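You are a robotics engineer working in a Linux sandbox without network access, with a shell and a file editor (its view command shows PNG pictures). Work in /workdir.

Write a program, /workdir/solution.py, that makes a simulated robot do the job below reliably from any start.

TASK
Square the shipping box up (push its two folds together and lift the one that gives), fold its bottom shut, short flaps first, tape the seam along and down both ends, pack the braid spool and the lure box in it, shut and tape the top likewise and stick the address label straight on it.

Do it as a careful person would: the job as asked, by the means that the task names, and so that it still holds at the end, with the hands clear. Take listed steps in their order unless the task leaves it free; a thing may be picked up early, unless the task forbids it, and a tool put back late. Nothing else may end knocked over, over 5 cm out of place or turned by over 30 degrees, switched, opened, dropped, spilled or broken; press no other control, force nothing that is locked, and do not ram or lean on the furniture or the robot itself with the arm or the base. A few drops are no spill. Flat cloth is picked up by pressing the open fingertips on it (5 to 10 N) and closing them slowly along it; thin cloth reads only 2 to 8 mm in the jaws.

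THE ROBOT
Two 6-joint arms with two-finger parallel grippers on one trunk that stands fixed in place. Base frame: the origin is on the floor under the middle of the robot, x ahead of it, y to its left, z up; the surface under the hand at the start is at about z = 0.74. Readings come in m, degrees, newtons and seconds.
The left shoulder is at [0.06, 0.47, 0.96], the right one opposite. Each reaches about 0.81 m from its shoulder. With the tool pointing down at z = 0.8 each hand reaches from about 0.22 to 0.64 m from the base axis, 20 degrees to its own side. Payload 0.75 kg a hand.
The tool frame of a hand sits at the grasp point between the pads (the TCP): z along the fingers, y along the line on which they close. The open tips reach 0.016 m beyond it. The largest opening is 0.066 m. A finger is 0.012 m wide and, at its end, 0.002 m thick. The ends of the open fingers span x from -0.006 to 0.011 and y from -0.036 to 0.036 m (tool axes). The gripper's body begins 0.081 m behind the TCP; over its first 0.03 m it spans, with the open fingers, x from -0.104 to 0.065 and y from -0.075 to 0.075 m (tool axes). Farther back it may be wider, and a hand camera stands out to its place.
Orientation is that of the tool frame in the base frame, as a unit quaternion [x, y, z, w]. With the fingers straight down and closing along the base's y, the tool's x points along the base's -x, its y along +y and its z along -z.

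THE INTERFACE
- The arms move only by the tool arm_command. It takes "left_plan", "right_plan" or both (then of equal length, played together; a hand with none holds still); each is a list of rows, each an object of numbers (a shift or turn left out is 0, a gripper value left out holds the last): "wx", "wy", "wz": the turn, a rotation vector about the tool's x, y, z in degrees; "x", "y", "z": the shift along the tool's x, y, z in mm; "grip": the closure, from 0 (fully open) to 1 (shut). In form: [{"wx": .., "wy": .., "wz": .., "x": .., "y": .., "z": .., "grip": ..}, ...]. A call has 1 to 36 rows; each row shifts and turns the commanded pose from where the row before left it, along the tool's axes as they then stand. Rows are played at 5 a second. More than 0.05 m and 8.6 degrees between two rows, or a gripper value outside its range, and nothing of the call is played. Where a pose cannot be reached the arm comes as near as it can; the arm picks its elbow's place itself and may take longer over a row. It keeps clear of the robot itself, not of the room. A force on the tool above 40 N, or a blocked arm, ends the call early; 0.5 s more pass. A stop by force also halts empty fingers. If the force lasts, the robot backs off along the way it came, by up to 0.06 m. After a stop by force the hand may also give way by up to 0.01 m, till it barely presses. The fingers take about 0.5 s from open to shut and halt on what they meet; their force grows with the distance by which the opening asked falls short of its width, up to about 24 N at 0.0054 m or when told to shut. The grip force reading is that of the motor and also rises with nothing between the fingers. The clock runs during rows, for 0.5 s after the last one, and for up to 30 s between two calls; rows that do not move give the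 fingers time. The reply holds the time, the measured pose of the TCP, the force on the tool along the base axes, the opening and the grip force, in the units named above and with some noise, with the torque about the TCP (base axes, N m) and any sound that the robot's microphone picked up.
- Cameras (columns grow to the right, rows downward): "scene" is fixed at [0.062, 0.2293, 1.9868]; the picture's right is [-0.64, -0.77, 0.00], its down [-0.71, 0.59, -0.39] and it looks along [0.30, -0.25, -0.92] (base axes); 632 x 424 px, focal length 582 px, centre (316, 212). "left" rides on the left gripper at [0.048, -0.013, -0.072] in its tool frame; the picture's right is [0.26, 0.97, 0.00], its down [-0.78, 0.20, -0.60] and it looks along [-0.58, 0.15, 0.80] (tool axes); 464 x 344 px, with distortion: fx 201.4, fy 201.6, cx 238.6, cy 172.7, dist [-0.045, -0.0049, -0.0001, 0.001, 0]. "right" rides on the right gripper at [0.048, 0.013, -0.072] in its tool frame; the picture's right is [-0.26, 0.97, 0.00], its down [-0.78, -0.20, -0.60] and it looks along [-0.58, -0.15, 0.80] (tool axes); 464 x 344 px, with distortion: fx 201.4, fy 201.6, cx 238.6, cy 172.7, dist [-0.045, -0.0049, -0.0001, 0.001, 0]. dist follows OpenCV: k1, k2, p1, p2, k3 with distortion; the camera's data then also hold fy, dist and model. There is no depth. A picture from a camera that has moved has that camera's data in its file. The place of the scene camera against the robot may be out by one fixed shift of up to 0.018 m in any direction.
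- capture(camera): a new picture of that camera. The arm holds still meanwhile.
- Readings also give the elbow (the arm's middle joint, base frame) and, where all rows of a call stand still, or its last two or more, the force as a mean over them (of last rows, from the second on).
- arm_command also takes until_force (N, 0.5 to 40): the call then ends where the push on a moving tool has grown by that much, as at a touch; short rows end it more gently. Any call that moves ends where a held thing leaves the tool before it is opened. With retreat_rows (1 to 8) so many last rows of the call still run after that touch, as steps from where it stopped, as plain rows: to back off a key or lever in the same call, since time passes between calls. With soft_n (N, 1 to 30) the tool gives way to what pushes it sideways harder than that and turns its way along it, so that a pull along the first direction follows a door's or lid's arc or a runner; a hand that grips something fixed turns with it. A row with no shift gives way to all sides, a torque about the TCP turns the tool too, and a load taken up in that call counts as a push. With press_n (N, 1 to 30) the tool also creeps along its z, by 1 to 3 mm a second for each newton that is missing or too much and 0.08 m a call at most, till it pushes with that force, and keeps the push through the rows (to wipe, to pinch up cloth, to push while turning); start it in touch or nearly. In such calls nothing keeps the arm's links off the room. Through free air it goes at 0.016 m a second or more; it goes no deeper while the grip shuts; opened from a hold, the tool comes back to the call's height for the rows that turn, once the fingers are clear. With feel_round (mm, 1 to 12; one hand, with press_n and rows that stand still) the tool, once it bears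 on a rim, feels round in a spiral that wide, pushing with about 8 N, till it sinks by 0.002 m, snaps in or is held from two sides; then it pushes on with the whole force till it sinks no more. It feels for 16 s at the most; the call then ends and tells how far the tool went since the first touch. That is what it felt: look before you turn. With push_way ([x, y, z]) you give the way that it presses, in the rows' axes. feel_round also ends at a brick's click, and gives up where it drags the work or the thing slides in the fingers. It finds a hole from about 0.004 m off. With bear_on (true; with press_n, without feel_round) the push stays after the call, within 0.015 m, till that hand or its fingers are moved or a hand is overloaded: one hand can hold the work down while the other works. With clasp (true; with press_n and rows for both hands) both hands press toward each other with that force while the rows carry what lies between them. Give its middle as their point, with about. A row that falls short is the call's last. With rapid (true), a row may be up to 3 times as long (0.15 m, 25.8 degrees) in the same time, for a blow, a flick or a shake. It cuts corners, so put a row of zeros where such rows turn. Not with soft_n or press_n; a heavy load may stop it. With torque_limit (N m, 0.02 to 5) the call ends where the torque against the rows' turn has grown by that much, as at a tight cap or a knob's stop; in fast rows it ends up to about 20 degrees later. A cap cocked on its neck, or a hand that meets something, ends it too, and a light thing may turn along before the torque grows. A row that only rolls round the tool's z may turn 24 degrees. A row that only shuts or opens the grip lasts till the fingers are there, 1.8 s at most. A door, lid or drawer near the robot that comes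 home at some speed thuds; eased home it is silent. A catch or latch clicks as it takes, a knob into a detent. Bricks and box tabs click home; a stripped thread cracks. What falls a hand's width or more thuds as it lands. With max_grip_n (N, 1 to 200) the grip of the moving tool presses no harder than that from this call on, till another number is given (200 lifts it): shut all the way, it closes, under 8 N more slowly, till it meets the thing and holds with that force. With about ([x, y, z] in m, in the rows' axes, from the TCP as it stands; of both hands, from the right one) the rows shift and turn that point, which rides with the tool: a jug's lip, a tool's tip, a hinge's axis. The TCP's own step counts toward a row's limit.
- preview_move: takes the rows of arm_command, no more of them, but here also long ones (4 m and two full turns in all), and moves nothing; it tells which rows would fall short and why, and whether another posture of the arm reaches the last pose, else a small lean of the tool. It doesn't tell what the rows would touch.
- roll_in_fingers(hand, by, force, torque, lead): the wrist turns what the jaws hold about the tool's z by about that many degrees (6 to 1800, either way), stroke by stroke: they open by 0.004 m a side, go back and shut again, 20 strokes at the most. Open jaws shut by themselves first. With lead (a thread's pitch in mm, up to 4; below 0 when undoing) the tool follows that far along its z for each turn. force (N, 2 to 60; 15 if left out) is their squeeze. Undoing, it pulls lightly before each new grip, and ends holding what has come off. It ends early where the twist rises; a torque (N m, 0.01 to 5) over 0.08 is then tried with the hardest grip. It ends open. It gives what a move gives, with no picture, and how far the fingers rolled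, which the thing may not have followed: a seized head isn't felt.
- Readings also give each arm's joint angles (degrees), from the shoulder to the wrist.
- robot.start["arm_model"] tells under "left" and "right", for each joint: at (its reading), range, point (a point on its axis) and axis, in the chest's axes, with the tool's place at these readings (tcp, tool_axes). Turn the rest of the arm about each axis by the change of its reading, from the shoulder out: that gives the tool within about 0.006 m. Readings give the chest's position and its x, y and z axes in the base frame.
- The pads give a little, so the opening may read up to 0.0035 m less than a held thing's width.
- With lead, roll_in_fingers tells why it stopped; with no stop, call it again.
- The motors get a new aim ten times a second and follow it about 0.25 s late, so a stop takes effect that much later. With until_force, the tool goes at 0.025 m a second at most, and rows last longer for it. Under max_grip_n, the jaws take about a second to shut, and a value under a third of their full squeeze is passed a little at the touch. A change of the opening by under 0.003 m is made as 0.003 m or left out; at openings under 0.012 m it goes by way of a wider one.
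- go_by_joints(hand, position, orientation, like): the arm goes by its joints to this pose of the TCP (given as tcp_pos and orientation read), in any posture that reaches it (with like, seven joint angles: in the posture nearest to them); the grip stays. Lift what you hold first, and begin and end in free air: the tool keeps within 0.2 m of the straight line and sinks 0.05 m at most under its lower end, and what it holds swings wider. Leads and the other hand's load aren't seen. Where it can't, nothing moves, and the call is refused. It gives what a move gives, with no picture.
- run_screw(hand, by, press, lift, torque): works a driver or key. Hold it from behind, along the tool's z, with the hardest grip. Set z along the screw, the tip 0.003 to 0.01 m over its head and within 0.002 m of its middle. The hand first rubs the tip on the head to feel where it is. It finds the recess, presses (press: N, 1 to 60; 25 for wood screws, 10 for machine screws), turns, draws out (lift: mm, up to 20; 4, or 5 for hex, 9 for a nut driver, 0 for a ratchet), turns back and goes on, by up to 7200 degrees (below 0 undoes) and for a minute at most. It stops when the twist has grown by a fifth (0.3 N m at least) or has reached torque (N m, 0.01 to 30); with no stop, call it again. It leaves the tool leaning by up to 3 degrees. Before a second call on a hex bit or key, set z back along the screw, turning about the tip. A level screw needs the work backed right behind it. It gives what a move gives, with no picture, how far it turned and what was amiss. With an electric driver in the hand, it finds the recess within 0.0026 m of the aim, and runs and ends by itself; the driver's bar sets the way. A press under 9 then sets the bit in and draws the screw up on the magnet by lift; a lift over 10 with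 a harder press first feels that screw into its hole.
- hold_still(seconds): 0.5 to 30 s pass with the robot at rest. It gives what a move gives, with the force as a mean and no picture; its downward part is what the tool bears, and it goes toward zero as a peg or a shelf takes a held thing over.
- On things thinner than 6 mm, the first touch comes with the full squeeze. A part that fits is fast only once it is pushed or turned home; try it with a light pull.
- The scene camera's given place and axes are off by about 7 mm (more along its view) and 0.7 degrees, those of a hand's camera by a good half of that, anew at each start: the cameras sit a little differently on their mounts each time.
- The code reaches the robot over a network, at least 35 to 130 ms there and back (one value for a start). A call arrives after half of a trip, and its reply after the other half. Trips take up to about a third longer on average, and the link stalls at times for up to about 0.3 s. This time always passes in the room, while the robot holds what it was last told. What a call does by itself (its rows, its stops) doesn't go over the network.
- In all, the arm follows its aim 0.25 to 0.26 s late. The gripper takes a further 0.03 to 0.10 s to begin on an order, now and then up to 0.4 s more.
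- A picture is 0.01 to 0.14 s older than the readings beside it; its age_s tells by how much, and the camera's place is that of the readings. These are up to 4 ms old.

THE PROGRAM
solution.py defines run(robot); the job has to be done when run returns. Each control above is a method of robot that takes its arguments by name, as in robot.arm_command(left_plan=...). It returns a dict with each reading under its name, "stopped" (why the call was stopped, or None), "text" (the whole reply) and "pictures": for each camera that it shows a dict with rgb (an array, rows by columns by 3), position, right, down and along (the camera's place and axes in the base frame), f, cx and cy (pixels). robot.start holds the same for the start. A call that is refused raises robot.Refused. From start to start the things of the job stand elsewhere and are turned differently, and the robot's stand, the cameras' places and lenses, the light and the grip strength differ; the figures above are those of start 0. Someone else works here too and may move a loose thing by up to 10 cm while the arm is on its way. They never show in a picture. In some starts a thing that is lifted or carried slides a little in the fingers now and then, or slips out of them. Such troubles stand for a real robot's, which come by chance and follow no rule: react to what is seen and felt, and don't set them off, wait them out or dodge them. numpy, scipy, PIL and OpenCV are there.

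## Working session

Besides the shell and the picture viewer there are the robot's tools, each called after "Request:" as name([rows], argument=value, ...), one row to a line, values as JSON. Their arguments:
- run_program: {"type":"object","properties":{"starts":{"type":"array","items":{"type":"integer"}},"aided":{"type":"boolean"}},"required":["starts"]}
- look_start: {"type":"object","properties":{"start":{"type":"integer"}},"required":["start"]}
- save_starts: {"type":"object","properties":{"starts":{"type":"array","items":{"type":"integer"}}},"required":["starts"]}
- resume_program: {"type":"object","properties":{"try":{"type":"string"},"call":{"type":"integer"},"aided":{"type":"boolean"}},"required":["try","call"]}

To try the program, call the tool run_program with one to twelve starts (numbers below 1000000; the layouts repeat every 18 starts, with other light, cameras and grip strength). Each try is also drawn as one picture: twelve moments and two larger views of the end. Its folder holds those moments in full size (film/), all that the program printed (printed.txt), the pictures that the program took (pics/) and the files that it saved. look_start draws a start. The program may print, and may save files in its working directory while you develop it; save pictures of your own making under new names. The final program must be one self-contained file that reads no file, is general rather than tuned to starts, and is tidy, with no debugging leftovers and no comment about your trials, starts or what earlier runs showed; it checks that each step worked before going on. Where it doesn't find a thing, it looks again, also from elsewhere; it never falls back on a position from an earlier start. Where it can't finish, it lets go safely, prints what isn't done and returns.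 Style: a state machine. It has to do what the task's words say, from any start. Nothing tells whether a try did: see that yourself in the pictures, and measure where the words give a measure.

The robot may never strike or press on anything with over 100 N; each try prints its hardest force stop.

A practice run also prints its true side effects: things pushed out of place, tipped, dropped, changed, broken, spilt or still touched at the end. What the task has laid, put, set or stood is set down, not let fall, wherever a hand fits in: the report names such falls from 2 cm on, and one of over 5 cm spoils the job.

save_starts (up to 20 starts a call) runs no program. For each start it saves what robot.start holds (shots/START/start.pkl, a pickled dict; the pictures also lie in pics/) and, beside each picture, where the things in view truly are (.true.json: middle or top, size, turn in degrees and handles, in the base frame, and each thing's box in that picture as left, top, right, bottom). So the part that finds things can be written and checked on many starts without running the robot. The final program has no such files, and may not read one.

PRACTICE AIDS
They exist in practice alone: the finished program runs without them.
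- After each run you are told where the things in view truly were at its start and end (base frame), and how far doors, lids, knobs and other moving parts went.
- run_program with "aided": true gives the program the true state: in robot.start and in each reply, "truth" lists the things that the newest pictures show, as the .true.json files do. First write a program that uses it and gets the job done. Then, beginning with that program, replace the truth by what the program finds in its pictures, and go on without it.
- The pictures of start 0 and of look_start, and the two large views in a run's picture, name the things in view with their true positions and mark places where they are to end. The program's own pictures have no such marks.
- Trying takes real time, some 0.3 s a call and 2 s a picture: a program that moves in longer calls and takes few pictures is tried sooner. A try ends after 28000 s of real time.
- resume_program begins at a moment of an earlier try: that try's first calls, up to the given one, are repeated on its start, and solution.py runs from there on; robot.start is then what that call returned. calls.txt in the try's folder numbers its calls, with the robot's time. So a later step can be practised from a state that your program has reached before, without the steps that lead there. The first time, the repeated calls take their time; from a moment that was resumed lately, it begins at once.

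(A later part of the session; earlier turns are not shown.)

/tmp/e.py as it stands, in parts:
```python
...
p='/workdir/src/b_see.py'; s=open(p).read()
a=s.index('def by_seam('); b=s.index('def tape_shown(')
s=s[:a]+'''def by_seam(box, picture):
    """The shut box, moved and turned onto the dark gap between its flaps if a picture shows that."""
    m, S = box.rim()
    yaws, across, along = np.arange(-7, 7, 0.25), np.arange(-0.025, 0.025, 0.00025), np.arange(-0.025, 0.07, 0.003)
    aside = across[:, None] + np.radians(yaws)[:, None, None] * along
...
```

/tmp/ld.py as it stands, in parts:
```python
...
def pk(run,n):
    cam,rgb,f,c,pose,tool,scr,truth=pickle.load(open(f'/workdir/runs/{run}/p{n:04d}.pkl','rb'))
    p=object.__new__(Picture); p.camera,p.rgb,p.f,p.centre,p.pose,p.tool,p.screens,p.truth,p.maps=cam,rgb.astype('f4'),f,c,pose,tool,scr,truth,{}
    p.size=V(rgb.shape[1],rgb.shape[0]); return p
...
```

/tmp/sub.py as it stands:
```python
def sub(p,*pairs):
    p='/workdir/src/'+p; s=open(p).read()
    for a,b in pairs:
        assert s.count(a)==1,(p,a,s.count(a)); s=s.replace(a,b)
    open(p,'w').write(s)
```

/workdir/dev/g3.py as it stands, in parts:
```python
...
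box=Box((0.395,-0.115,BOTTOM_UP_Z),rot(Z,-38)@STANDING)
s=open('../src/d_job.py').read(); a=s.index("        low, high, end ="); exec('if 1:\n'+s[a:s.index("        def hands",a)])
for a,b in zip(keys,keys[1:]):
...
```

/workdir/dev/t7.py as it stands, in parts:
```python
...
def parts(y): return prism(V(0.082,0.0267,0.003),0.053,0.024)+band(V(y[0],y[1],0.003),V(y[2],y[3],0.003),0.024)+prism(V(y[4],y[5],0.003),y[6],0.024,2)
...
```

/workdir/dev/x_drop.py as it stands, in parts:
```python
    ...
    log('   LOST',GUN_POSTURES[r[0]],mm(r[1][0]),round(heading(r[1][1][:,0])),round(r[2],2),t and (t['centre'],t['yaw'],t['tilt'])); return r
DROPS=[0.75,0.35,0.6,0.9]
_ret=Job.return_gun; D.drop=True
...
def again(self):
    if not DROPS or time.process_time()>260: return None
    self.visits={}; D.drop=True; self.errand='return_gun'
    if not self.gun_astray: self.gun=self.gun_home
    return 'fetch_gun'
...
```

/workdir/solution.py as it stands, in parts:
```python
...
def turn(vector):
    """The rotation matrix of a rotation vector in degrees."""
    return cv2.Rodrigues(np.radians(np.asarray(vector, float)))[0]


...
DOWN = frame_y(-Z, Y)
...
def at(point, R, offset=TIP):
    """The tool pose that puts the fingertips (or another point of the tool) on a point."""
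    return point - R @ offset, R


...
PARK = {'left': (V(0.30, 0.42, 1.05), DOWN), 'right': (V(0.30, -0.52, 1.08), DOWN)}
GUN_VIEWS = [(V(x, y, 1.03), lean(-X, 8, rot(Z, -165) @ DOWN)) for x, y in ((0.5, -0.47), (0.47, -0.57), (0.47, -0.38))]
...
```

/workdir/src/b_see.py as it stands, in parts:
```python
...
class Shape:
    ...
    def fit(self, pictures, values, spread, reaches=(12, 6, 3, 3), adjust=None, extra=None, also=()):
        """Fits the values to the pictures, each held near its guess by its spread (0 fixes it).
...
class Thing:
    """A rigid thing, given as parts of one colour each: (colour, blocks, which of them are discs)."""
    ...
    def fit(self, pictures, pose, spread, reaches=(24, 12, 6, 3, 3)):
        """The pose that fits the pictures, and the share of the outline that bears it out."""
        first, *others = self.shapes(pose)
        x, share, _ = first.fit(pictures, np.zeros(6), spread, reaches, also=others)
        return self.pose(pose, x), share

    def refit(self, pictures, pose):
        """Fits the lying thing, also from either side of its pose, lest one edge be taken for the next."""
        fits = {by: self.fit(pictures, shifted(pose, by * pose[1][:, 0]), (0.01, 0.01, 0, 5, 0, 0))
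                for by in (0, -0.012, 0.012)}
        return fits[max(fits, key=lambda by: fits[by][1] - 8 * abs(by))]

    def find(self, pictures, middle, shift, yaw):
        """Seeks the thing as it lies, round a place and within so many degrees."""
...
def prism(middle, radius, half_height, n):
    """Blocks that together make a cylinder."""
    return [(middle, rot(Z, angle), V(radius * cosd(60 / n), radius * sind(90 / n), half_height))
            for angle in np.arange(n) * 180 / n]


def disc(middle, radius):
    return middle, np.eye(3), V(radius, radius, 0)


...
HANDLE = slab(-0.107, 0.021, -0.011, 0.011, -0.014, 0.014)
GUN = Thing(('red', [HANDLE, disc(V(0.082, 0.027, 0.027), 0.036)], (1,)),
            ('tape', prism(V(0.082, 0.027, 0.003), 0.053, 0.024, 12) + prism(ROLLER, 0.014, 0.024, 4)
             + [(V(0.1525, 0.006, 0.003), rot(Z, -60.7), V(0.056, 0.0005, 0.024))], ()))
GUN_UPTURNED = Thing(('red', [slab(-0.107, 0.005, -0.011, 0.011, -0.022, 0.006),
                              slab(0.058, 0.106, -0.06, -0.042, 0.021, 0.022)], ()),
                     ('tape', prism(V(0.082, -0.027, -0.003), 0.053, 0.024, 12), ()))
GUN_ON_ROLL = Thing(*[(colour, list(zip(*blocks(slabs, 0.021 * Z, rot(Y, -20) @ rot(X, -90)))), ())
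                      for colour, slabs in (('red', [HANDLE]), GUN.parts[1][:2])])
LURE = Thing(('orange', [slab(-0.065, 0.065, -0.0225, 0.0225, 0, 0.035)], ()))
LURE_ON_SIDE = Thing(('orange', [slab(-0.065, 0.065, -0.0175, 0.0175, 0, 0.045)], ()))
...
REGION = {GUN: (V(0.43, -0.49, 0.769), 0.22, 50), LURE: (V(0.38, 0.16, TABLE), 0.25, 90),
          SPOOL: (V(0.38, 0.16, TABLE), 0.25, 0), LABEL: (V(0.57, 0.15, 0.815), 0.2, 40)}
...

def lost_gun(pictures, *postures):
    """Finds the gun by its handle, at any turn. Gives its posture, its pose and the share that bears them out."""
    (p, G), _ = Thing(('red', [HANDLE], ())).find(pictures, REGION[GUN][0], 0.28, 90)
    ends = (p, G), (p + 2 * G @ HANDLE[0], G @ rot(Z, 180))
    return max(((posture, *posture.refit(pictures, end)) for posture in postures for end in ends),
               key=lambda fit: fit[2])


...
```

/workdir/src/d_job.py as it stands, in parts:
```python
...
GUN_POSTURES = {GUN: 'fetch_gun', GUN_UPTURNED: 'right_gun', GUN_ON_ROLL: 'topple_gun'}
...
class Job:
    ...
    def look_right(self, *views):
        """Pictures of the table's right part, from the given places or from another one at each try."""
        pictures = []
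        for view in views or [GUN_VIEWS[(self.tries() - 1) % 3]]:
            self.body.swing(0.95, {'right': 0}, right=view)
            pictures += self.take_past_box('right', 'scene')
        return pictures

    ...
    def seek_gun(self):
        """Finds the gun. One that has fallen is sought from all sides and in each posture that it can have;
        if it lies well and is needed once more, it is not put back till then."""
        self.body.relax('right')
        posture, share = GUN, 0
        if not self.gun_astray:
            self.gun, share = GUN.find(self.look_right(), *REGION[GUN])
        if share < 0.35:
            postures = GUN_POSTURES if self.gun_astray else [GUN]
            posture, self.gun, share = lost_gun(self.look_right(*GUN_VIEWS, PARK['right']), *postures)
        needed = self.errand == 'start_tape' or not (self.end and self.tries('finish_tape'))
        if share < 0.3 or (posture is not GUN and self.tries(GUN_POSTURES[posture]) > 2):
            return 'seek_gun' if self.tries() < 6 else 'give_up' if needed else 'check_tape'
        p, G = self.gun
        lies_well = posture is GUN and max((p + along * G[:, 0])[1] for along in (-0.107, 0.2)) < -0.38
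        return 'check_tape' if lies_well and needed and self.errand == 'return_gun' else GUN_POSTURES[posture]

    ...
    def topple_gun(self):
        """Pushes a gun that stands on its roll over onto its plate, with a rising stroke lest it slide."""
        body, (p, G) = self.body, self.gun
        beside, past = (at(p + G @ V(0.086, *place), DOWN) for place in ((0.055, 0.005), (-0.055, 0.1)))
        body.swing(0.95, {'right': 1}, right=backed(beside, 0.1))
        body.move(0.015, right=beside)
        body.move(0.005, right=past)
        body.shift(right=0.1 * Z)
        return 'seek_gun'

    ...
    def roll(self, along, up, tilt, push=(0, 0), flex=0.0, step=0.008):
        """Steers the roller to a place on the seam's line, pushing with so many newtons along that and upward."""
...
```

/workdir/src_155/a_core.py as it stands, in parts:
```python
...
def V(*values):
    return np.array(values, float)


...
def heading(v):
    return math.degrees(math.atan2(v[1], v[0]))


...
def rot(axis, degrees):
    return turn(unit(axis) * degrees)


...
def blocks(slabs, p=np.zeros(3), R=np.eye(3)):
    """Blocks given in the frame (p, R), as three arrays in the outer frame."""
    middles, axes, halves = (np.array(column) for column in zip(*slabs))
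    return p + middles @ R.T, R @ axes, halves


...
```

```bash
cd /workdir; grep -v "fit red\|thing \| cap " runs/160_start265/log.txt | cut -c1-200; ls runs/160_start265/pics | grep png | tr '\n' ' '
```

```text
== recover end 0 at call 274 cpu 0
#275 t549 |r 466 -535 1075 e 3 -1 4 F -2 0 -9 w21.8 g32 GUN 11 4 2 psi 40 de 1 Q 426 -226 4 tilt 29 off 29 || 384 -104 876 yaw -34 up -1.00 c88 [? 90 90 ? ? ? ? ?]
#276 t550 |l 299 422 1047 e 0 1 0 F 5 -2 2 w66.0 g0
#277 t551 |r 465 -536 1076 e 2 -2 4 F -5 2 -6 w21.8 g32 GUN 11 4 3 psi 40 de 1 Q 428 -229 4 tilt 30 off 29
== return_gun end 0 at call 277 cpu 1
#278 t552 |r 391 -551 1068 e 1 1 -2 F 8 -1 -1 w21.8 g32 GUN 11 4 2 psi 40 de 0 Q 371 -283 -5 tilt 28 off 29
DROP 0.75
#279 t554 |r 448 -538 963 e -1 1 1 F 1 -0 -2 w21.8 g32 GUN 10 3 2 psi 40 de 0 Q 412 -239 -111 tilt 29 off 29 || 384 -105 876 yaw -34 up -1.00 c88 [? 90 90 ? ? -1 ? ?]
#280 t556 |r 450 -537 961 e 1 1 -1 F 2 -0 1 w66.0 g0
#281 t558 |r 450 -536 1061 e 1 2 0 F -2 -1 -2 w66.0 g0 || 384 -104 876 yaw -34 up -1.00 c88 [? 90 90 ? ? ? ? ?]
#282 t564 |r 301 -519 1080 e 1 1 0 F 5 -0 3 w66.0 g0
PREVIEW right hand would fall short: row 8, 9 (row 8: the arm would meet the robot's body; short by 0.008 m and 1.0 degrees; no clear posture reaches the last pose from here; it does with the tool tur
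== check_gun end 0 at call 282 cpu 1
#283 t571 |r 400 -552 865 e 1 0 -2 F 1 0 2 w66.0 g0 || 384 -105 877 yaw -34 up -1.00 c88 [? 90 ? ? ? -1 1 ?]
== seek_gun end 0 at call 284 cpu 1
#285 t574 |r 499 -470 1029 e -1 0 -1 F -8 -1 -2 w66.0 g0 || 384 -104 876 yaw -34 up -1.00 c88 [? 90 90 ? ? ? 1 ?]
#288 t576 |r 470 -570 1030 e 0 0 0 F 9 -2 3 w66.0 g0 || 384 -105 876 yaw -34 up -1.00 c88 [? 90 ? ? ? ? ? ?]
#291 t578 |r 470 -378 1028 e 0 2 -2 F 8 3 0 w66.0 g0 LIMr -4 || 384 -105 876 yaw -34 up -1.00 c88 [90 90 90 90 ? -1 1 ?]
#294 t586 |r 300 -519 1080 e 0 1 0 F 5 -0 3 w66.0 g0 LIMr 2 || 384 -104 876 yaw -34 up -1.00 c88 [? 90 90 ? ? ? ? ?]
   LOST topple_gun 321 -524 769 -3 0.11 ([0.311, -0.524, 0.781], -1.0, 90)
== seek_gun end 0 at call 296 cpu 26
#297 t618 |r 500 -468 1029 e 0 2 -1 F -7 -0 -2 w66.0 g0 || 384 -105 876 yaw -34 up -1.00 c88 [? 90 90 ? ? -1 ? ?]
#300 t620 |r 471 -571 1029 e 1 -1 -1 F 8 -2 2 w66.0 g0 || 384 -105 876 yaw -34 up -1.00 c88 [? 90 ? ? ? ? ? ?]
#303 t622 |r 470 -381 1027 e 0 -1 -3 F 8 2 2 w66.0 g0 LIMr -4 || 384 -105 876 yaw -34 up -1.00 c88 [90 90 90 90 ? -1 1 ?]
#306 t630 |r 300 -518 1081 e 0 2 1 F 4 -1 3 w66.0 g0 LIMr 2 || 384 -104 876 yaw -34 up -1.00 c88 [? 90 90 ? ? ? ? ?]
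   LOST topple_gun 320 -523 769 -3 0.11 ([0.311, -0.524, 0.781], -1.0, 90)
== seek_gun end 0 at call 308 cpu 51
#309 t662 |r 500 -469 1029 e 0 1 -1 F -7 -1 -2 w66.0 g0 || 384 -105 876 yaw -34 up -1.00 c88 [? 90 90 ? ? -1 ? ?]
#312 t664 |r 471 -570 1030 e 1 0 0 F 7 -2 2 w66.0 g0 || 384 -105 876 yaw -34 up -1.00 c88 [? 90 ? ? ? ? ? ?]
#315 t666 |r 469 -380 1030 e -1 0 0 F 4 1 -0 w66.0 g0 LIMr -4 || 384 -105 876 yaw -34 up -1.00 c88 [90 90 90 90 ? -1 1 ?]
#318 t674 |r 300 -517 1080 e 0 3 0 F 5 1 2 w66.0 g0 LIMr 2 || 384 -104 876 yaw -34 up -1.00 c88 [? 90 90 ? ? ? ? ?]
   LOST topple_gun 321 -523 769 -3 0.12 ([0.311, -0.524, 0.781], -1.0, 90)
== give_up end 0 at call 320 cpu 77
== recover end 0 at call 320 cpu 77
#321 t700 |l 298 423 1047 e -1 2 -1 F 4 -2 3 w66.0 g0
#322 t701 |r 300 -517 1080 e 0 3 0 F 4 1 2 w66.0 g0
== leave end 0 at call 322 cpu 77
#323 t702 |l 300 423 1051 e 0 3 1 F 0 1 -3 w66.0 g0 |r 299 -519 1081 e -1 1 1 F 2 1 2 w66.0 g0
324_right.png 327_right.png 328_scene.png 330_right.png 331_scene.png 333_right.png 334_scene.png 336_right.png 337_scene.png 340_right.png 341_scene.png 343_right.png 344_scene.png 346_right.png 347_scene.png 349_right.png 350_scene.png 352_right.png 353_scene.png 355_right.png 356_scene.png 358_right.png 359_scene.png 361_right.png 362_scene.png 
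```

```bash
cd /workdir; cat > /tmp/four.py <<'E'
import sys,glob
from PIL import Image
d=glob.glob('/workdir/runs/%s_start%s'%(sys.argv[1],sys.argv[2]))[0]+'/pics/'
ims=[Image.open(glob.glob(d+n+'_*.png')[0]).convert('RGB') for n in sys.argv[3:]]
W=Image.new('RGB',(464*3,344*((len(ims)+2)//3)))
for i,m in enumerate(ims): W.paste(m.resize((464,344)),(464*(i%3),344*(i//3)))
W.save('/tmp/a.png')
E
python3 /tmp/four.py 160 265 324 327 330 333 336 337
```

```text
(no output)
```

View /tmp/a.png

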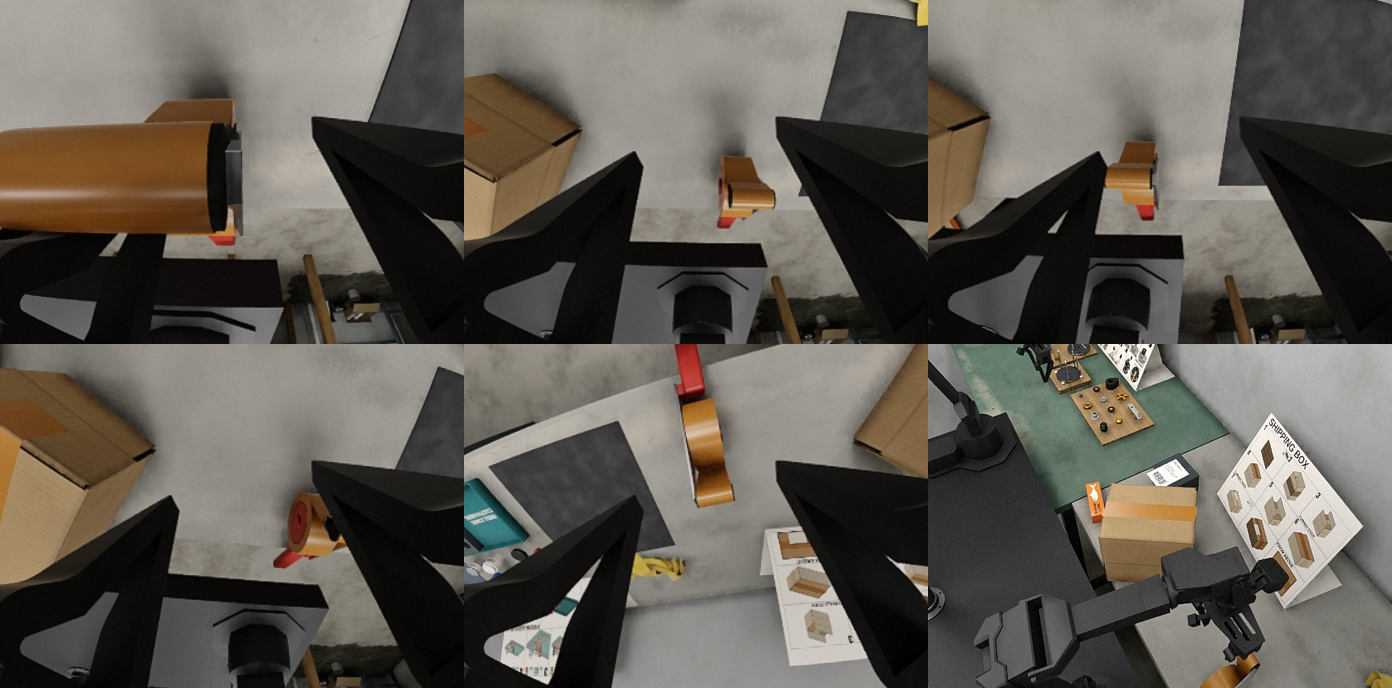

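```bash
cd /workdir; cat /tmp/ld.py; ls -t /tmp/*.py | head -5; cat $(ls -t /tmp/*.py | sed -n 2p) | head -40; for d in runs/156_* runs/157_* runs/158_*; do echo $d; grep -n "== seek_gun\|LOST\|== fetch_gun" $d/log.txt | head -8; ls $d | grep pkl | tr '\n' ' '; echo; done; nproc
```

```text
import sys,glob,pickle,json,time
src=''.join(open(f).read() for f in sorted(glob.glob('/workdir/src/[a-z]_*.py'))); exec(src)
from PIL import Image
np.set_printoptions(suppress=True,precision=3)
def pk(run,n):
    cam,rgb,f,c,pose,tool,scr,truth=pickle.load(open(f'/workdir/runs/{run}/p{n:04d}.pkl','rb'))
    p=object.__new__(Picture); p.camera,p.rgb,p.f,p.centre,p.pose,p.tool,p.screens,p.truth,p.maps=cam,rgb.astype('f4'),f,c,pose,tool,scr,truth,{}
    p.size=V(rgb.shape[1],rgb.shape[0]); return p
def errors(run):
    H=pickle.load(open(f'/workdir/runs/{run}/hist.pkl','rb')); j=pickle.loads(list(H.values())[-1][1])[2]; e=j['eyes'][2]; return e['errors'],e['tints']
def png(run,cal,n):
    E,T=errors(cal); out=[]
    for k,cam in((n,'right'),(n+1,'scene')):
        b=f'/workdir/runs/{run}/pics/{k:03d}_{cam}'; d=json.load(open(b+'.json')); d['rgb']=np.array(Image.open(b+'.png').convert('RGB'))
        p=Picture(cam,d,T[cam]); p.given=p.pose
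        if cam=='right':
            u,_,vt=np.linalg.svd(np.column_stack([[-0.26,0.97,0],[-0.78,-0.2,-0.6],[-0.58,-0.15,0.8]])); M=u@vt
            R=p.pose[1]@M.T; P=p.pose[0]-R@CAMERA_AT[cam]; p.q=q=ik(cam,(P,R)); p.given=CAMERA_AT[cam],M
        Eyes.place(p,E[cam]); out.append(p)
    _,_,el,wr=fk('right',q+E['right'][:6])
    for p in out: p.screens=joined(blocks(finger_slabs(0.066)+BODY_SLABS*(p.camera!='right'),*out[0].tool),blocks([rod(SHOULDER['right'],el,0.045),rod(el,wr,0.04)]))
    return out
/tmp/four.py
/tmp/t3.py
/tmp/t2.py
/tmp/t1.py
/tmp/ld.py
exec(open('/tmp/ld.py').read())
T=rot(Y,-20)@rot(X,-90)
UP=Thing(('red',[slab(-0.107,0.005,-0.011,0.011,-0.022,0.006),slab(0.058,0.106,-0.06,-0.042,0.021,0.022)],()),('tape',prism(V(0.082,-0.027,-0.003),0.053,0.024,12),()))
def lay(slabs): return list(zip(*blocks(slabs,0.021*Z,T)))
EDGE=Thing(('red',lay([HANDLE]),()),('tape',lay(GUN.parts[1][1]),()))
cases=[('up',pk,'156_start268',271),('edge',pk,'156_start268',294,297,300),('edge',pk,'156_start268',297),('ok',pk,'156_start268',250),
('up',pk,'116_start54',537,540,543),('ok',pk,'137_start228',209),('?',pk,'137_start228',315),('ok',pk,'137_start228',327),('ok',pk,'147_start42',211),('ok',pk,'125_start85',522),
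('up',png,'155_start265',315,318,321),('up',png,'155_start265',337,340),('gap',png,'155_start268',535,538,541),('none',png,'155_start268',603)]
def load(c): return sum(([pk(c[2],n),pk(c[2],n+1)] if c[1] is pk else png(c[2],'156'+c[2][3:],n) for n in c[3:]),[])
for c in cases[int(sys.argv[1])::2]:
    ps=load(c); t=time.time()
    (p,G),s=Thing(('red',[HANDLE],())).find(ps,V(0.43,-0.49,0.769),0.28,90); o=f' handle {p[0]:.3f} {p[1]:.3f} {heading(G[:,0]):4.0f} s{s:.2f}'
    starts=[(p,G),(p-0.086*G[:,0],G@rot(Z,180))]
    for th in (GUN,UP,EDGE):
        (p,G),s=max((th.refit(ps,a) for a in starts),key=lambda f:f[1]); o+=f' | {p[0]:.3f} {p[1]:.3f} {heading(G[:,0]):4.0f} s{s:.2f}'
    print(c[0],c[2],c[3],o,f'{time.time()-t:.0f}s',flush=True)
runs/156_start260
248:== fetch_gun end 0 at call 188 cpu 20
641:== fetch_gun end 1 at call 430 cpu 47
hist.pkl p0004.pkl p0006.pkl p0009.pkl p0011.pkl p0013.pkl p0015.pkl p0017.pkl p0019.pkl p0021.pkl p0024.pkl p0026.pkl p0028.pkl p0031.pkl p0033.pkl p0035.pkl p0038.pkl p0040.pkl p0042.pkl p0046.pkl p0047.pkl p0049.pkl p0050.pkl p0051.pkl p0052.pkl p0053.pkl p0056.pkl p0057.pkl p0058.pkl p0066.pkl p0067.pkl p0068.pkl p0070.pkl p0071.pkl p0072.pkl p0112.pkl p0113.pkl p0114.pkl p0125.pkl p0126.pkl p0139.pkl p0140.pkl p0141.pkl p0143.pkl p0149.pkl p0150.pkl p0151.pkl p0188.pkl p0190.pkl p0191.pkl p0193.pkl p0198.pkl p0204.pkl p0205.pkl p0206.pkl p0208.pkl p0209.pkl p0216.pkl p0217.pkl p0219.pkl p0220.pkl p0225.pkl p0226.pkl p0230.pkl p0233.pkl p0236.pkl p0243.pkl p0245.pkl p0247.pkl p0249.pkl p0251.pkl p0253.pkl p0255.pkl p0257.pkl p0267.pkl p0275.pkl p0279.pkl p0280.pkl p0281.pkl p0284.pkl p0302.pkl p0303.pkl p0304.pkl p0307.pkl p0308.pkl p0313.pkl p0320.pkl p0323.pkl p0324.pkl p0333.pkl p0338.pkl p0339.pkl p0344.pkl p0352.pkl p0356.pkl p0357.pkl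 p0366.pkl p0371.pkl p0372.pkl p0373.pkl p0381.pkl p0382.pkl p0383.pkl p0385.pkl p0391.pkl p0392.pkl p0393.pkl p0430.pkl p0432.pkl p0433.pkl p0435.pkl p0441.pkl p0447.pkl p0448.pkl p0449.pkl p0451.pkl p0452.pkl p0459.pkl p0460.pkl p0462.pkl p0463.pkl p0468.pkl p0469.pkl p0473.pkl p0476.pkl p0479.pkl p0486.pkl p0488.pkl p0490.pkl p0492.pkl p0494.pkl p0496.pkl p0498.pkl p0500.pkl p0510.pkl p0518.pkl p0522.pkl p0523.pkl p0524.pkl 
runs/156_start265
251:== fetch_gun end 0 at call 190 cpu 21
684:== fetch_gun end 1 at call 445 cpu 53
877:== fetch_gun end 1 at call 557 cpu 62
hist.pkl p0004.pkl p0006.pkl p0009.pkl p0011.pkl p0013.pkl p0015.pkl p0017.pkl p0019.pkl p0021.pkl p0024.pkl p0026.pkl p0028.pkl p0031.pkl p0033.pkl p0035.pkl p0038.pkl p0040.pkl p0042.pkl p0046.pkl p0047.pkl p0049.pkl p0050.pkl p0051.pkl p0052.pkl p0053.pkl p0056.pkl p0057.pkl p0058.pkl p0067.pkl p0068.pkl p0069.pkl p0071.pkl p0072.pkl p0073.pkl p0113.pkl p0114.pkl p0115.pkl p0127.pkl p0128.pkl p0141.pkl p0142.pkl p0143.pkl p0145.pkl p0151.pkl p0152.pkl p0153.pkl p0190.pkl p0192.pkl p0193.pkl p0195.pkl p0201.pkl p0207.pkl p0208.pkl p0209.pkl p0211.pkl p0212.pkl p0219.pkl p0220.pkl p0222.pkl p0223.pkl p0228.pkl p0229.pkl p0233.pkl p0236.pkl p0239.pkl p0246.pkl p0248.pkl p0250.pkl p0252.pkl p0254.pkl p0256.pkl p0258.pkl p0268.pkl p0276.pkl p0280.pkl p0281.pkl p0282.pkl p0285.pkl p0303.pkl p0304.pkl p0305.pkl p0308.pkl p0309.pkl p0312.pkl p0318.pkl p0324.pkl p0325.pkl p0330.pkl p0337.pkl p0340.pkl p0341.pkl p0350.pkl p0355.pkl p0356.pkl p0361.pkl p0368.pkl p0371.pkl p0372.pkl p0381.pkl p0386.pkl p0387.pkl p0388.pkl p0396.pkl p0397.pkl p0398.pkl p0400.pkl p0406.pkl p0407.pkl p0408.pkl p0445.pkl p0447.pkl p0448.pkl p0450.pkl p0456.pkl p0462.pkl p0463.pkl p0464.pkl p0466.pkl p0467.pkl p0474.pkl p0475.pkl p0477.pkl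 p0478.pkl p0480.pkl p0481.pkl p0486.pkl p0487.pkl p0491.pkl p0494.pkl p0497.pkl p0504.pkl p0506.pkl p0508.pkl p0510.pkl p0512.pkl p0514.pkl p0516.pkl p0520.pkl p0522.pkl p0526.pkl p0536.pkl p0544.pkl p0547.pkl p0548.pkl p0549.pkl p0557.pkl p0559.pkl p0560.pkl p0562.pkl p0567.pkl p0573.pkl p0574.pkl p0576.pkl p0577.pkl p0584.pkl p0585.pkl p0587.pkl p0588.pkl p0593.pkl p0594.pkl p0598.pkl p0601.pkl p0604.pkl p0611.pkl p0613.pkl p0615.pkl p0617.pkl p0619.pkl p0621.pkl p0623.pkl p0633.pkl p0641.pkl p0645.pkl p0646.pkl p0647.pkl 
runs/156_start267
245:== fetch_gun end 0 at call 185 cpu 19
428:== fetch_gun end 0 at call 287 cpu 29
817:== fetch_gun end 1 at call 522 cpu 55
hist.pkl p0004.pkl p0006.pkl p0009.pkl p0011.pkl p0013.pkl p0015.pkl p0017.pkl p0019.pkl p0021.pkl p0024.pkl p0026.pkl p0028.pkl p0031.pkl p0033.pkl p0035.pkl p0038.pkl p0040.pkl p0042.pkl p0046.pkl p0047.pkl p0049.pkl p0050.pkl p0051.pkl p0052.pkl p0053.pkl p0056.pkl p0057.pkl p0058.pkl p0065.pkl p0066.pkl p0067.pkl p0069.pkl p0070.pkl p0071.pkl p0110.pkl p0111.pkl p0112.pkl p0122.pkl p0123.pkl p0136.pkl p0137.pkl p0138.pkl p0140.pkl p0146.pkl p0147.pkl p0148.pkl p0185.pkl p0187.pkl p0188.pkl p0191.pkl p0196.pkl p0201.pkl p0202.pkl p0203.pkl p0205.pkl p0206.pkl p0213.pkl p0214.pkl p0216.pkl p0217.pkl p0222.pkl p0223.pkl p0227.pkl p0230.pkl p0233.pkl p0240.pkl p0242.pkl p0244.pkl p0246.pkl p0248.pkl p0250.pkl p0252.pkl p0254.pkl p0256.pkl p0258.pkl p0267.pkl p0275.pkl p0277.pkl p0278.pkl p0279.pkl p0287.pkl p0289.pkl p0290.pkl p0293.pkl p0297.pkl p0302.pkl p0303.pkl p0305.pkl p0306.pkl p0313.pkl p0314.pkl p0316.pkl p0317.pkl p0322.pkl p0323.pkl p0327.pkl p0330.pkl p0333.pkl p0340.pkl p0342.pkl p0344.pkl p0346.pkl p0348.pkl p0350.pkl p0352.pkl p0354.pkl p0356.pkl p0358.pkl p0367.pkl p0375.pkl p0377.pkl p0378.pkl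 p0379.pkl p0382.pkl p0400.pkl p0401.pkl p0402.pkl p0405.pkl p0406.pkl p0409.pkl p0415.pkl p0418.pkl p0419.pkl p0428.pkl p0433.pkl p0434.pkl p0439.pkl p0445.pkl p0448.pkl p0449.pkl p0458.pkl p0463.pkl p0464.pkl p0465.pkl p0473.pkl p0474.pkl p0475.pkl p0477.pkl p0483.pkl p0484.pkl p0485.pkl p0522.pkl p0524.pkl p0525.pkl p0528.pkl p0534.pkl p0539.pkl p0540.pkl p0541.pkl p0543.pkl p0544.pkl p0551.pkl p0552.pkl p0554.pkl p0555.pkl p0560.pkl p0561.pkl p0565.pkl p0568.pkl p0571.pkl p0578.pkl p0580.pkl p0582.pkl p0584.pkl p0586.pkl p0588.pkl p0597.pkl p0605.pkl p0607.pkl p0608.pkl p0609.pkl 
runs/156_start268
341:== fetch_gun end 0 at call 248 cpu 29
384:== fetch_gun end 0 at call 269 cpu 33
420:== fetch_gun end 0 at call 292 cpu 37
432:== fetch_gun end 0 at call 295 cpu 43
444:== fetch_gun end 0 at call 298 cpu 49
456:== fetch_gun end 0 at call 301 cpu 55
502:== fetch_gun end 0 at call 317 cpu 64
578:== fetch_gun end 0 at call 344 cpu 78
hist.pkl p0004.pkl p0006.pkl p0009.pkl p0011.pkl p0013.pkl p0015.pkl p0017.pkl p0019.pkl p0021.pkl p0024.pkl p0026.pkl p0028.pkl p0031.pkl p0033.pkl p0035.pkl p0038.pkl p0040.pkl p0042.pkl p0046.pkl p0047.pkl p0049.pkl p0050.pkl p0051.pkl p0052.pkl p0053.pkl p0056.pkl p0057.pkl p0058.pkl p0068.pkl p0069.pkl p0070.pkl p0072.pkl p0073.pkl p0074.pkl p0101.pkl p0102.pkl p0103.pkl p0105.pkl p0106.pkl p0110.pkl p0111.pkl p0112.pkl p0113.pkl p0114.pkl p0117.pkl p0118.pkl p0119.pkl p0126.pkl p0127.pkl p0128.pkl p0130.pkl p0131.pkl p0132.pkl p0172.pkl p0173.pkl p0174.pkl p0185.pkl p0186.pkl p0199.pkl p0200.pkl p0201.pkl p0203.pkl p0209.pkl p0210.pkl p0211.pkl p0248.pkl p0250.pkl p0251.pkl p0253.pkl p0259.pkl p0269.pkl p0271.pkl p0272.pkl p0294.pkl p0295.pkl p0297.pkl p0298.pkl p0300.pkl p0301.pkl p0303.pkl p0304.pkl p0307.pkl p0308.pkl p0309.pkl p0317.pkl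 p0319.pkl p0320.pkl p0324.pkl p0325.pkl p0326.pkl p0334.pkl p0335.pkl p0336.pkl p0344.pkl p0346.pkl p0347.pkl p0351.pkl p0352.pkl p0353.pkl p0361.pkl p0363.pkl p0364.pkl p0367.pkl p0368.pkl p0369.pkl p0377.pkl p0378.pkl p0379.pkl p0387.pkl p0389.pkl p0390.pkl p0393.pkl p0394.pkl p0395.pkl p0403.pkl 
runs/157_start265
15:== seek_gun end 0 at call 281 cpu 1
56:   LOST right_gun 262 -366 769 49 0.4 ([0.31, -0.346, 0.767], 49.0, 174)
75:== seek_gun end 0 at call 302 cpu 24
116:   LOST right_gun 262 -365 769 49 0.4 ([0.31, -0.346, 0.767], 49.0, 174)
135:== seek_gun end 0 at call 323 cpu 47
176:   LOST right_gun 262 -366 769 49 0.4 ([0.31, -0.346, 0.767], 49.0, 174)
195:== seek_gun end 0 at call 344 cpu 70
236:   LOST right_gun 262 -365 769 49 0.4 ([0.31, -0.346, 0.767], 49.0, 174)
hist.pkl p0281.pkl p0283.pkl p0284.pkl p0286.pkl p0287.pkl p0289.pkl p0290.pkl p0292.pkl p0293.pkl p0302.pkl p0304.pkl p0305.pkl p0307.pkl p0308.pkl p0310.pkl p0311.pkl p0313.pkl p0314.pkl p0323.pkl p0325.pkl p0326.pkl p0328.pkl p0329.pkl p0331.pkl p0332.pkl p0334.pkl p0335.pkl p0344.pkl p0346.pkl p0347.pkl p0349.pkl p0350.pkl p0352.pkl p0353.pkl p0355.pkl p0356.pkl p0358.pkl p0359.pkl p0361.pkl p0362.pkl p0364.pkl p0365.pkl p0367.pkl p0368.pkl p0370.pkl p0371.pkl p0373.pkl p0374.pkl p0376.pkl p0377.pkl p0379.pkl p0380.pkl 
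runs/158_start265
hist.pkl p0281.pkl p0289.pkl p0293.pkl p0294.pkl p0295.pkl 
2
```

```bash
cd /workdir; sed -n 1,224p src/b_see.py
```

```text
# ------------------------------------------------------------------------------------ vision

CARD_HUE = V(0.17, -0.29)  # the logarithms of the card's red and blue against its green


class Picture:
    """An undistorted, white-balanced picture with its camera's pose and maps of its colours."""

    def __init__(self, camera, data, tint=None):
        self.camera, self.f, self.centre = camera, float(data['f']), V(data['cx'], data['cy'])
        rgb = np.asarray(data['rgb'])
        if data.get('dist') is not None:
            def lens(fy):
                return np.array([[self.f, 0, data['cx']], [0, fy, data['cy']], [0, 0, 1]])
            rgb = cv2.undistort(rgb, lens(data.get('fy', self.f)), np.array(data['dist'], float), None, lens(self.f))
        self.size = V(rgb.shape[1], rgb.shape[0])
        u, _, vt = np.linalg.svd(np.column_stack([data['right'], data['down'], data['along']]))
        self.pose = np.array(data['position'], float), u @ vt
        smooth = cv2.GaussianBlur(rgb.astype('f4'), (0, 0), 0.7)
        self.tint = self.grey_tint(smooth) if tint is None else tint
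        balanced, clipped = smooth * self.tint, np.clip((smooth - 240) / 12, 0, 1)
        self.rgb = balanced + clipped * (balanced.max(2, keepdims=True) - balanced)
        self.screens, self.maps = None, {}

    @staticmethod
    def grey_tint(rgb):
        """The gains that undo the colour cast under which a picture of the box shows the most grey and card."""
        pixels = rgb[::4, ::4].reshape(-1, 3)
        pixels = pixels[(pixels.min(1) > 50) & (pixels.max(1) < 245)]
        hues = np.log(pixels[:, [0, 2]] / pixels[:, [1]])

        def like(hue, within):
            return np.linalg.norm(hues - hue, axis=1) < within
        cast = max(itertools.product(np.linspace(-0.6, 0.6, 25), repeat=2),
                   key=lambda cast: like(cast, 0.06).sum() * math.sqrt(like(cast + CARD_HUE, 0.1).sum() + 10))
        for within in (0.22, 0.12, 0.06):
            if like(cast, within).any():
                cast = np.median(hues[like(cast, within)], 0)
        return np.exp(-V(cast[0], 0, cast[1])).astype('f4')

    def colour(self, name):
        """How much each pixel is of a colour, from 0 to 1."""
        if name not in self.maps:
            r, g, b = cv2.split(self.rgb)
            warm, red = (r - b) / (r + b + 14), (r - g) / (r + g + 14)
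            self.maps[name] = np.clip({
                'warm': lambda: warm,
                'card': lambda: warm / 0.2 * (r > g),
                'orange': lambda: np.minimum((red - 0.08) / 0.1, (g - b) / (np.abs(r - b) + 10) * 8 - 0.5),
                'tape': lambda: np.minimum((warm - 0.27) / 0.2, (g - b) / (np.abs(r - b) + 10) * 8 - 1),
                'red': lambda: np.minimum(red / 0.25, 2 - (g - b) / (np.abs(r - b) + 10) * 7),
                'white': lambda: np.minimum(np.minimum(b, r) / 200, 1.15 - warm / 0.18),
            }[name](), 0, 1).astype('f4')
        return self.maps[name]

    def sample(self, image, pixels):
        flat = np.nan_to_num(pixels).reshape(-1, 2).astype('f4')
        flat = np.pad(flat, ((0, -len(flat) % 1024), (0, 0))).reshape(-1, 1024, 2)
        if not len(flat):
            return np.zeros(pixels.shape[:-1] + image.shape[2:])
        values = cv2.remap(image, flat, None, cv2.INTER_LINEAR, borderMode=cv2.BORDER_REPLICATE)
        return values.reshape(-1, *image.shape[2:])[:pixels.size // 2].reshape(pixels.shape[:-1] + image.shape[2:])

    def depth(self, points):
        return (points - self.pose[0]) @ self.pose[1][:, 2]

    def project(self, points):
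        local = (points - self.pose[0]) @ self.pose[1]
        return self.centre + self.f * local[..., :2] / np.maximum(local[..., 2:], 1e-3)

    def inside(self, pixels):
        return ((pixels > 4) & (pixels < self.size - 5)).all(-1)

    def hits(self, pixels, solids):
        """The depth of the nearest block behind each pixel, inf where there is none."""
        middles, axes, halves = solids
        rays = np.column_stack([(pixels - self.centre) / self.f, np.ones(len(pixels))]) @ self.pose[1].T
        start = np.einsum('bi,bij->bj', self.pose[0] - middles, axes)[:, None]
        way = rays @ axes
        way = np.where(np.abs(way) < 1e-9, 1e-9, way)
        t0, t1 = (-halves[:, None] - start) / way, (halves[:, None] - start) / way
        near, far = np.minimum(t0, t1).max(2), np.maximum(t0, t1).min(2)
        return np.where((near <= far) & (far > 0), near, np.inf).min(0)

    def shows(self, points):
        """Which points lie in the picture and are not hidden by the robot."""
        pixels, depth = self.project(points), self.depth(points)
        return self.inside(pixels) & (depth > 0.03) & (self.hits(pixels, self.screens) > depth - 0.002)

    def hidden(self):
        """A map of the pixels that the robot covers."""
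        if 'hidden' not in self.maps:
            columns, rows = np.meshgrid(np.arange(3, self.size[0], 6), np.arange(3, self.size[1], 6))
            covered = np.isfinite(self.hits(np.column_stack([columns.ravel(), rows.ravel()]), self.screens))
            self.maps['hidden'] = cv2.resize(covered.reshape(rows.shape).astype('f4'), self.rgb.shape[1::-1])
        return self.maps['hidden']

    def edges(self, colour, pixels, normals, reach):
        """Where the colour ends along each normal, and whether it ends there clearly."""
        offsets = np.arange(-reach - 3, reach + 3.1, 0.5)
        values = self.sample(self.colour(colour), pixels[:, None] + offsets[:, None] * normals[:, None])
        total = np.cumsum(np.pad(values, ((0, 0), (1, 0))), 1)
        drop = (2 * total[:, 6:-6] - total[:, :-12] - total[:, 12:]) / 6
        offsets = offsets[5:-6] + 0.25
        rows = np.arange(len(pixels))
        best = np.clip(np.argmax(drop - 0.25 * (offsets / reach) ** 2, 1), 1, len(offsets) - 2)
        before, peak, after = (drop[rows, best + k] for k in (-1, 0, 1))
        fine = np.clip(0.5 * (before - after) / np.minimum(before - 2 * peak + after, -1e-6), -1, 1)
        return pixels + (offsets[best] + 0.5 * fine)[:, None] * normals, peak > 0.3


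class Shape:
    """A thing of one colour. `build` makes its blocks from a vector of values; of the blocks
    named in `discs` only the ellipse in their x-y plane counts."""

    def __init__(self, colour, build, discs=(), pitch=0.012):
        self.colour, self.build, self.discs, self.pitch = colour, build, discs, pitch

    def edge_points(self, solids):
        """Points on all edges: the block of each, its place in that block and the edge's direction."""
        ids, places, ways = [], [], []
        for i, half in enumerate(solids[2]):
            if i in self.discs:
                angles = np.linspace(0, 2 * math.pi, 32, endpoint=False)
                ring = np.column_stack([np.cos(angles), np.sin(angles), 0 * angles])
                found = [(ring * half, np.cross(Z, ring))]
            else:
                found = []
                for axis, s1, s2 in itertools.product(np.flatnonzero(half > 0.005), (-1, 1), (-1, 1)):
                    t = np.linspace(-1, 1, int(2 * half[axis] / self.pitch) + 3)[1:-1]
                    place = np.roll(np.column_stack([t, 0 * t + s1, 0 * t + s2]), axis, 1)
                    found.append((place * half, np.tile(np.eye(3)[axis], (len(t), 1))))
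            for place, way in found:
                ids += [i] * len(place)
                places.append(place)
                ways.append(way)
        return np.array(ids), np.vstack(places), np.vstack(ways)

    @staticmethod
    def points(solids, ids, places):
        return solids[0][ids] + np.einsum('nij,nj->ni', solids[1][ids], places)

    def outline(self, picture, values, whole=False):
        """The points of the outline that a picture shows (or all), with their pixels and outward normals."""
        solids = self.build(values)
        ids, places, ways = self.edge_points(solids)
        points = self.points(solids, ids, places)
        keep = picture.depth(points) > 0.05 if whole else picture.shows(points)
        ids, places, ways = ids[keep], places[keep], ways[keep]
        pixels = picture.project(self.points(solids, ids, places))
        along = picture.project(self.points(solids, ids, places + 1e-4 * ways)) - pixels
        normals = along[:, ::-1] * V(1, -1) / (np.linalg.norm(along, axis=1, keepdims=True) + 1e-12)
        round_ = np.isin(ids, self.discs)
        inward = picture.project(self.points(solids, ids, places * 0.9)) - pixels
        flat = tuple(np.delete(column, self.discs, 0) for column in solids)

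        def free(distance):
            if not len(flat[0]):
                return np.ones(len(ids), bool)
            return np.isinf(picture.hits(pixels + distance * normals, flat))
        ahead, behind = free(0.05), free(-0.05)
        normals[np.where(round_, (inward * normals).sum(1) > 0, behind)] *= -1
        keep = free(2) & free(5) & (round_ | ((ahead != behind) & ~free(-2) & ~free(-4)))
        return ids[keep], places[keep], pixels[keep], normals[keep]

    def landmarks(self, picture, values):
        """The points of the outline that lie on an edge in a picture, with that edge's pixels and normals."""
        ids, places, pixels, normals = self.outline(picture, values)
        found, clear = picture.edges(self.colour, pixels, normals, 3)
        return self.points(self.build(values), ids, places)[clear], found[clear], normals[clear]

    def fit(self, pictures, values, spread, reaches=(12, 6, 3, 3), adjust=None, extra=None, also=()):
        """Fits the values to the pictures, each held near its guess by its spread (0 fixes it).

        `adjust` sets the pictures' poses from the values, `extra` adds residuals in pixels, and
        `also` names shapes of other colours that share the values.
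        Gives the values, the share of the outline that lies on an edge, and the values' spreads.
        """
        guess, spread = np.array(values, float), np.array(spread, float)
        free, z = np.flatnonzero(spread), np.zeros(np.count_nonzero(spread))

        def unpack(z):
            x = guess.copy()
            x[free] += z * spread[free]
            if adjust:
                adjust(x)
            return x

        def residuals(z):
            x = unpack(z)
            solids = {shape: shape.build(x) for shape in (self, *also)}
            parts = [((picture.project(self.points(solids[shape], ids, places)) - found) * normals).sum(1)
                     for shape, picture, ids, places, found, normals in matches]
            return np.concatenate(parts + ([extra(x)] if extra else []))

        for reach in reaches:
            x, matches, total = unpack(z), [], 0
            for shape, picture in itertools.product((self, *also), pictures):
                ids, places, pixels, normals = shape.outline(picture, x)
                found, clear = picture.edges(shape.colour, pixels, normals, reach)
                matches.append((shape, picture, ids[clear], places[clear], found[clear], normals[clear]))
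                total += len(ids)
            r = residuals(z)
            J = np.column_stack([(residuals(z + 1e-3 * e) - r) / 1e-3 for e in np.eye(len(z))])
            z0 = z
            for _ in range(5):
                now = r + J @ (z - z0)
                weights = 1 / (1 + (now / (reach / 4)) ** 2) / (0.6 + reach / 8) ** 2
                information = J.T @ (J * weights[:, None]) + np.eye(len(z))
                z = z - np.linalg.solve(information, J.T @ (weights * now) + z)
        share = np.count_nonzero(np.abs(residuals(z)) < 1.5) / max(total, 20)
        left = np.zeros(len(guess))
        left[free] = spread[free] * np.sqrt(np.diag(np.linalg.inv(information)))
        return unpack(z), share, left

    def evidence(self, pictures, values):
        """How well the colour ends at the outline, summed along it; edges that fall together count once."""
        total = 0
        for picture in pictures:
            _, _, pixels, normals = self.outline(picture, values)
            inner, outer = (picture.sample(picture.colour(self.colour), pixels + k * normals) for k in (-4, 4))
            crowd = (np.linalg.norm(pixels[:, None] - pixels, axis=2) < 4).sum(1)
```

```bash
cd /workdir; cat > /tmp/t4.py <<'E'
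exec(open('/tmp/ld.py').read())
def stood(slabs): return list(zip(*blocks(slabs,np.zeros(3),rot(X,-90))))
ON=Thing(('tape',stood(prism(0.003*Z,0.053,0.024,12)),()),('red',stood([disc(0.027*Z,0.036)]),(0,)))
cases=[('roll','159_start265',286),('roll','159_start265',302),('roll','159_start265',318),('roll45','160_start265',286),('up','157_start265',283),('edge','156_start268',294),('up','116_start54',537),('ok','156_start268',250)]
for c in cases[int(sys.argv[1])::2]:
    ps=[]
    for n in range(c[2],c[2]+(12 if c[0]!='ok' else 3),3):
        try: ps+=[pk(c[1],n),pk(c[1],n+1)]
        except Exception: pass
    t=time.time()
    (p,G),s=Thing(('red',[HANDLE],())).find(ps,V(0.43,-0.49,0.769),0.28,90); o=f' handle {p[0]:.3f} {p[1]:.3f} {heading(G[:,0]):4.0f} s{s:.2f}'
    starts=[(p,G),(p-0.086*G[:,0],G@rot(Z,180))]
    for th in (GUN,GUN_UPTURNED):
        (q,H),s=max((th.refit(ps,a) for a in starts),key=lambda f:f[1]); o+=f' | {q[0]:.3f} {q[1]:.3f} {heading(H[:,0]):4.0f} s{s:.2f}'
    t1=time.time()
    (q,H),s=ON.find(ps,p+0.024*Z,0.16,90)
    for a in (0,180):
        (q1,H1),s=ON.refit(ps,(q,H@rot(Z,a))); o+=f' || {q1[0]:.3f} {q1[1]:.3f} {heading(H1[:,0]):4.0f} s{s:.2f}'
    print(c,len(ps),o,f'{t1-t:.0f}s {time.time()-t1:.0f}s',flush=True)
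E
(OMP_NUM_THREADS=1 python3 /tmp/t4.py 0 & OMP_NUM_THREADS=1 python3 /tmp/t4.py 1; wait)
```

```text
('roll', '159_start265', 302) 8  handle 0.344 -0.539   -9 s0.21 | 0.259 -0.525  171 s0.09 | 0.337 -0.534   -6 s0.14 || 0.386 -0.555  -10 s0.37 || 0.387 -0.549  170 s0.39 19s 15s
('roll', '159_start265', 286) 8  handle 0.304 -0.478   21 s0.23 | 0.304 -0.480   21 s0.10 | 0.225 -0.503 -161 s0.12 || 0.385 -0.479    5 s0.35 || 0.384 -0.473 -174 s0.32 19s 17s
('roll', '159_start265', 318) 8  handle 0.320 -0.642  -36 s0.18 | 0.325 -0.641  -33 s0.25 | 0.319 -0.640  -31 s0.24 || 0.444 -0.632    6 s0.22 || 0.448 -0.632 -164 s0.21 17s 14s
('roll45', '160_start265', 286) 8  handle 0.336 -0.512    3 s0.13 | 0.320 -0.511    7 s0.07 | 0.327 -0.507    9 s0.10 || 0.340 -0.528   -3 s0.44 || 0.340 -0.522  177 s0.43 20s 16s
('up', '157_start265', 283) 8  handle 0.260 -0.363   52 s0.21 | 0.250 -0.377   60 s0.14 | 0.262 -0.365   49 s0.40 || 0.349 -0.347   25 s0.19 || 0.345 -0.340 -151 s0.15 18s 15s
('edge', '156_start268', 294) 8  handle 0.407 -0.371  -66 s0.29 | 0.395 -0.376  -74 s0.11 | 0.412 -0.365  -56 s0.17 || 0.444 -0.446  -63 s0.41 || 0.448 -0.444  116 s0.34 21s 17s
('ok', '156_start268', 250) 2  handle 0.480 -0.444    3 s0.97 | 0.478 -0.444    3 s0.69 | 0.475 -0.420   22 s0.44 || 0.556 -0.416   36 s0.30 || 0.551 -0.408 -145 s0.26 6s 4s
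('up', '116_start54', 537) 8  handle 0.325 -0.279   -2 s0.76 | 0.239 -0.276  178 s0.16 | 0.326 -0.279   -1 s0.43 || 0.463 -0.155  -31 s0.20 || 0.466 -0.150  149 s0.19 20s 17s
```

```bash
cd /workdir; python3 - <<'E'
exec(open('/tmp/sub.py').read())
sub('b_see.py',('''GUN_ON_ROLL = Thing(*[(colour, list(zip(*blocks(slabs, 0.021 * Z, rot(Y, -20) @ rot(X, -90)))), ())
                      for colour, slabs in (('red', [HANDLE]), GUN.parts[1][:2])])
''','''GUN_ON_ROLL = Thing(('tape', [(p, rot(X, -90) @ R, half) for p, R, half in prism(np.zeros(3), 0.053, 0.024, 12)], ()))
'''),
('''def lost_gun(pictures, *postures):
    """Finds the gun by its handle, at any turn. Gives its posture, its pose and the share that bears them out."""
    (p, G), _ = Thing(('red', [HANDLE], ())).find(pictures, REGION[GUN][0], 0.28, 90)
    ends = (p, G), (p + 2 * G @ HANDLE[0], G @ rot(Z, 180))
    return max(((posture, *posture.refit(pictures, end)) for posture in postures for end in ends),
               key=lambda fit: fit[2])
''','''def lost_gun(pictures, fallen):
    """Finds the gun at any turn; one that has fallen also upturned or standing on its roll.
    Gives its posture, its pose and the share of the outline that bears them out."""
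    (p, G), _ = Thing(('red', [HANDLE], ())).find(pictures, REGION[GUN][0], 0.28, 90)
    handle = p + G @ HANDLE[0]
    lying = max(((posture, *posture.refit(pictures, end)) for posture in (GUN, GUN_UPTURNED)[:1 + fallen]
                 for end in ((p, G), (2 * handle - p, G @ rot(Z, 180)))), key=lambda fit: fit[2])
    if lying[2] > 0.3 or not fallen:
        return lying
    (p, G), share = GUN_ON_ROLL.find(pictures, handle + 0.024 * Z, 0.15, 90)
    return GUN_ON_ROLL, (p, G if (p - handle) @ G[:, 0] > 0 else G @ rot(Z, 180)), share
'''))
sub('d_job.py',('''            postures = GUN_POSTURES if self.gun_astray else [GUN]
            posture, self.gun, share = lost_gun(self.look_right(*GUN_VIEWS, PARK['right']), *postures)
''','''            posture, self.gun, share = lost_gun(self.look_right(*GUN_VIEWS, PARK['right']), self.gun_astray)
'''),
('''(at(p + G @ V(0.086, *place), DOWN) for place in ((0.055, 0.005), (-0.055, 0.1)))''','''(at(p + G @ V(0, *place), DOWN) for place in ((0.052, -0.019), (-0.058, 0.076)))'''))
E
cat > /tmp/t4.py <<'E'
exec(open('/tmp/ld.py').read())
cases=[('roll','159_start265',286),('roll','159_start265',302),('roll','159_start265',318),('roll45','160_start265',286),('edge','156_start268',294),('none','156_start268',319)]
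for c in cases[int(sys.argv[1])::2]:
    ps=[]
    for n in range(c[2],c[2]+(12 if c[0]!='none' else 3),3):
        try: ps+=[pk(c[1],n),pk(c[1],n+1)]
        except Exception: pass
    t=time.time()
    po,(q,H),s=lost_gun(ps,True)
    print(c,len(ps),GUN_POSTURES[po],f'{q[0]:.3f} {q[1]:.3f} {heading(H[:,0]):4.0f} s{s:.2f}',f'{time.time()-t:.0f}s',flush=True)
E
(OMP_NUM_THREADS=1 python3 /tmp/t4.py 0 & OMP_NUM_THREADS=1 python3 /tmp/t4.py 1; wait)
sed -i 's/DROPS=\[0.75,0.35,0.6,0.9\]/DROPS=[0.75,0.5,0.6]/; s/process_time()>260/process_time()>150/; s/if not hasattr(D,.pv.):/if 0:/' dev/x_drop.py
python3 dev/mk.py from=156:265:check_gun:0 as=recover x=x_drop.py; sed -i 's/if self.tries() < 6 else/if self.tries() < 2 else/; s/GUN_POSTURES\[posture\]) > 2/GUN_POSTURES[posture]) > 1/' solution.py
```

```text
('roll', '159_start265', 302) 8 topple_gun 0.386 -0.552  -10 s0.45 27s
('roll', '159_start265', 286) 8 topple_gun 0.384 -0.476    6 s0.42 29s
('roll', '159_start265', 318) 8 topple_gun 0.380 -0.633   -6 s0.11 26s
('roll45', '160_start265', 286) 8 topple_gun 0.340 -0.525   -3 s0.51 30s
('none', '156_start268', 319) 2 topple_gun 0.445 -0.446  -66 s0.42 8s
('edge', '156_start268', 294) 8 topple_gun 0.445 -0.445  -65 s0.44 32s
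156_start265 274
```

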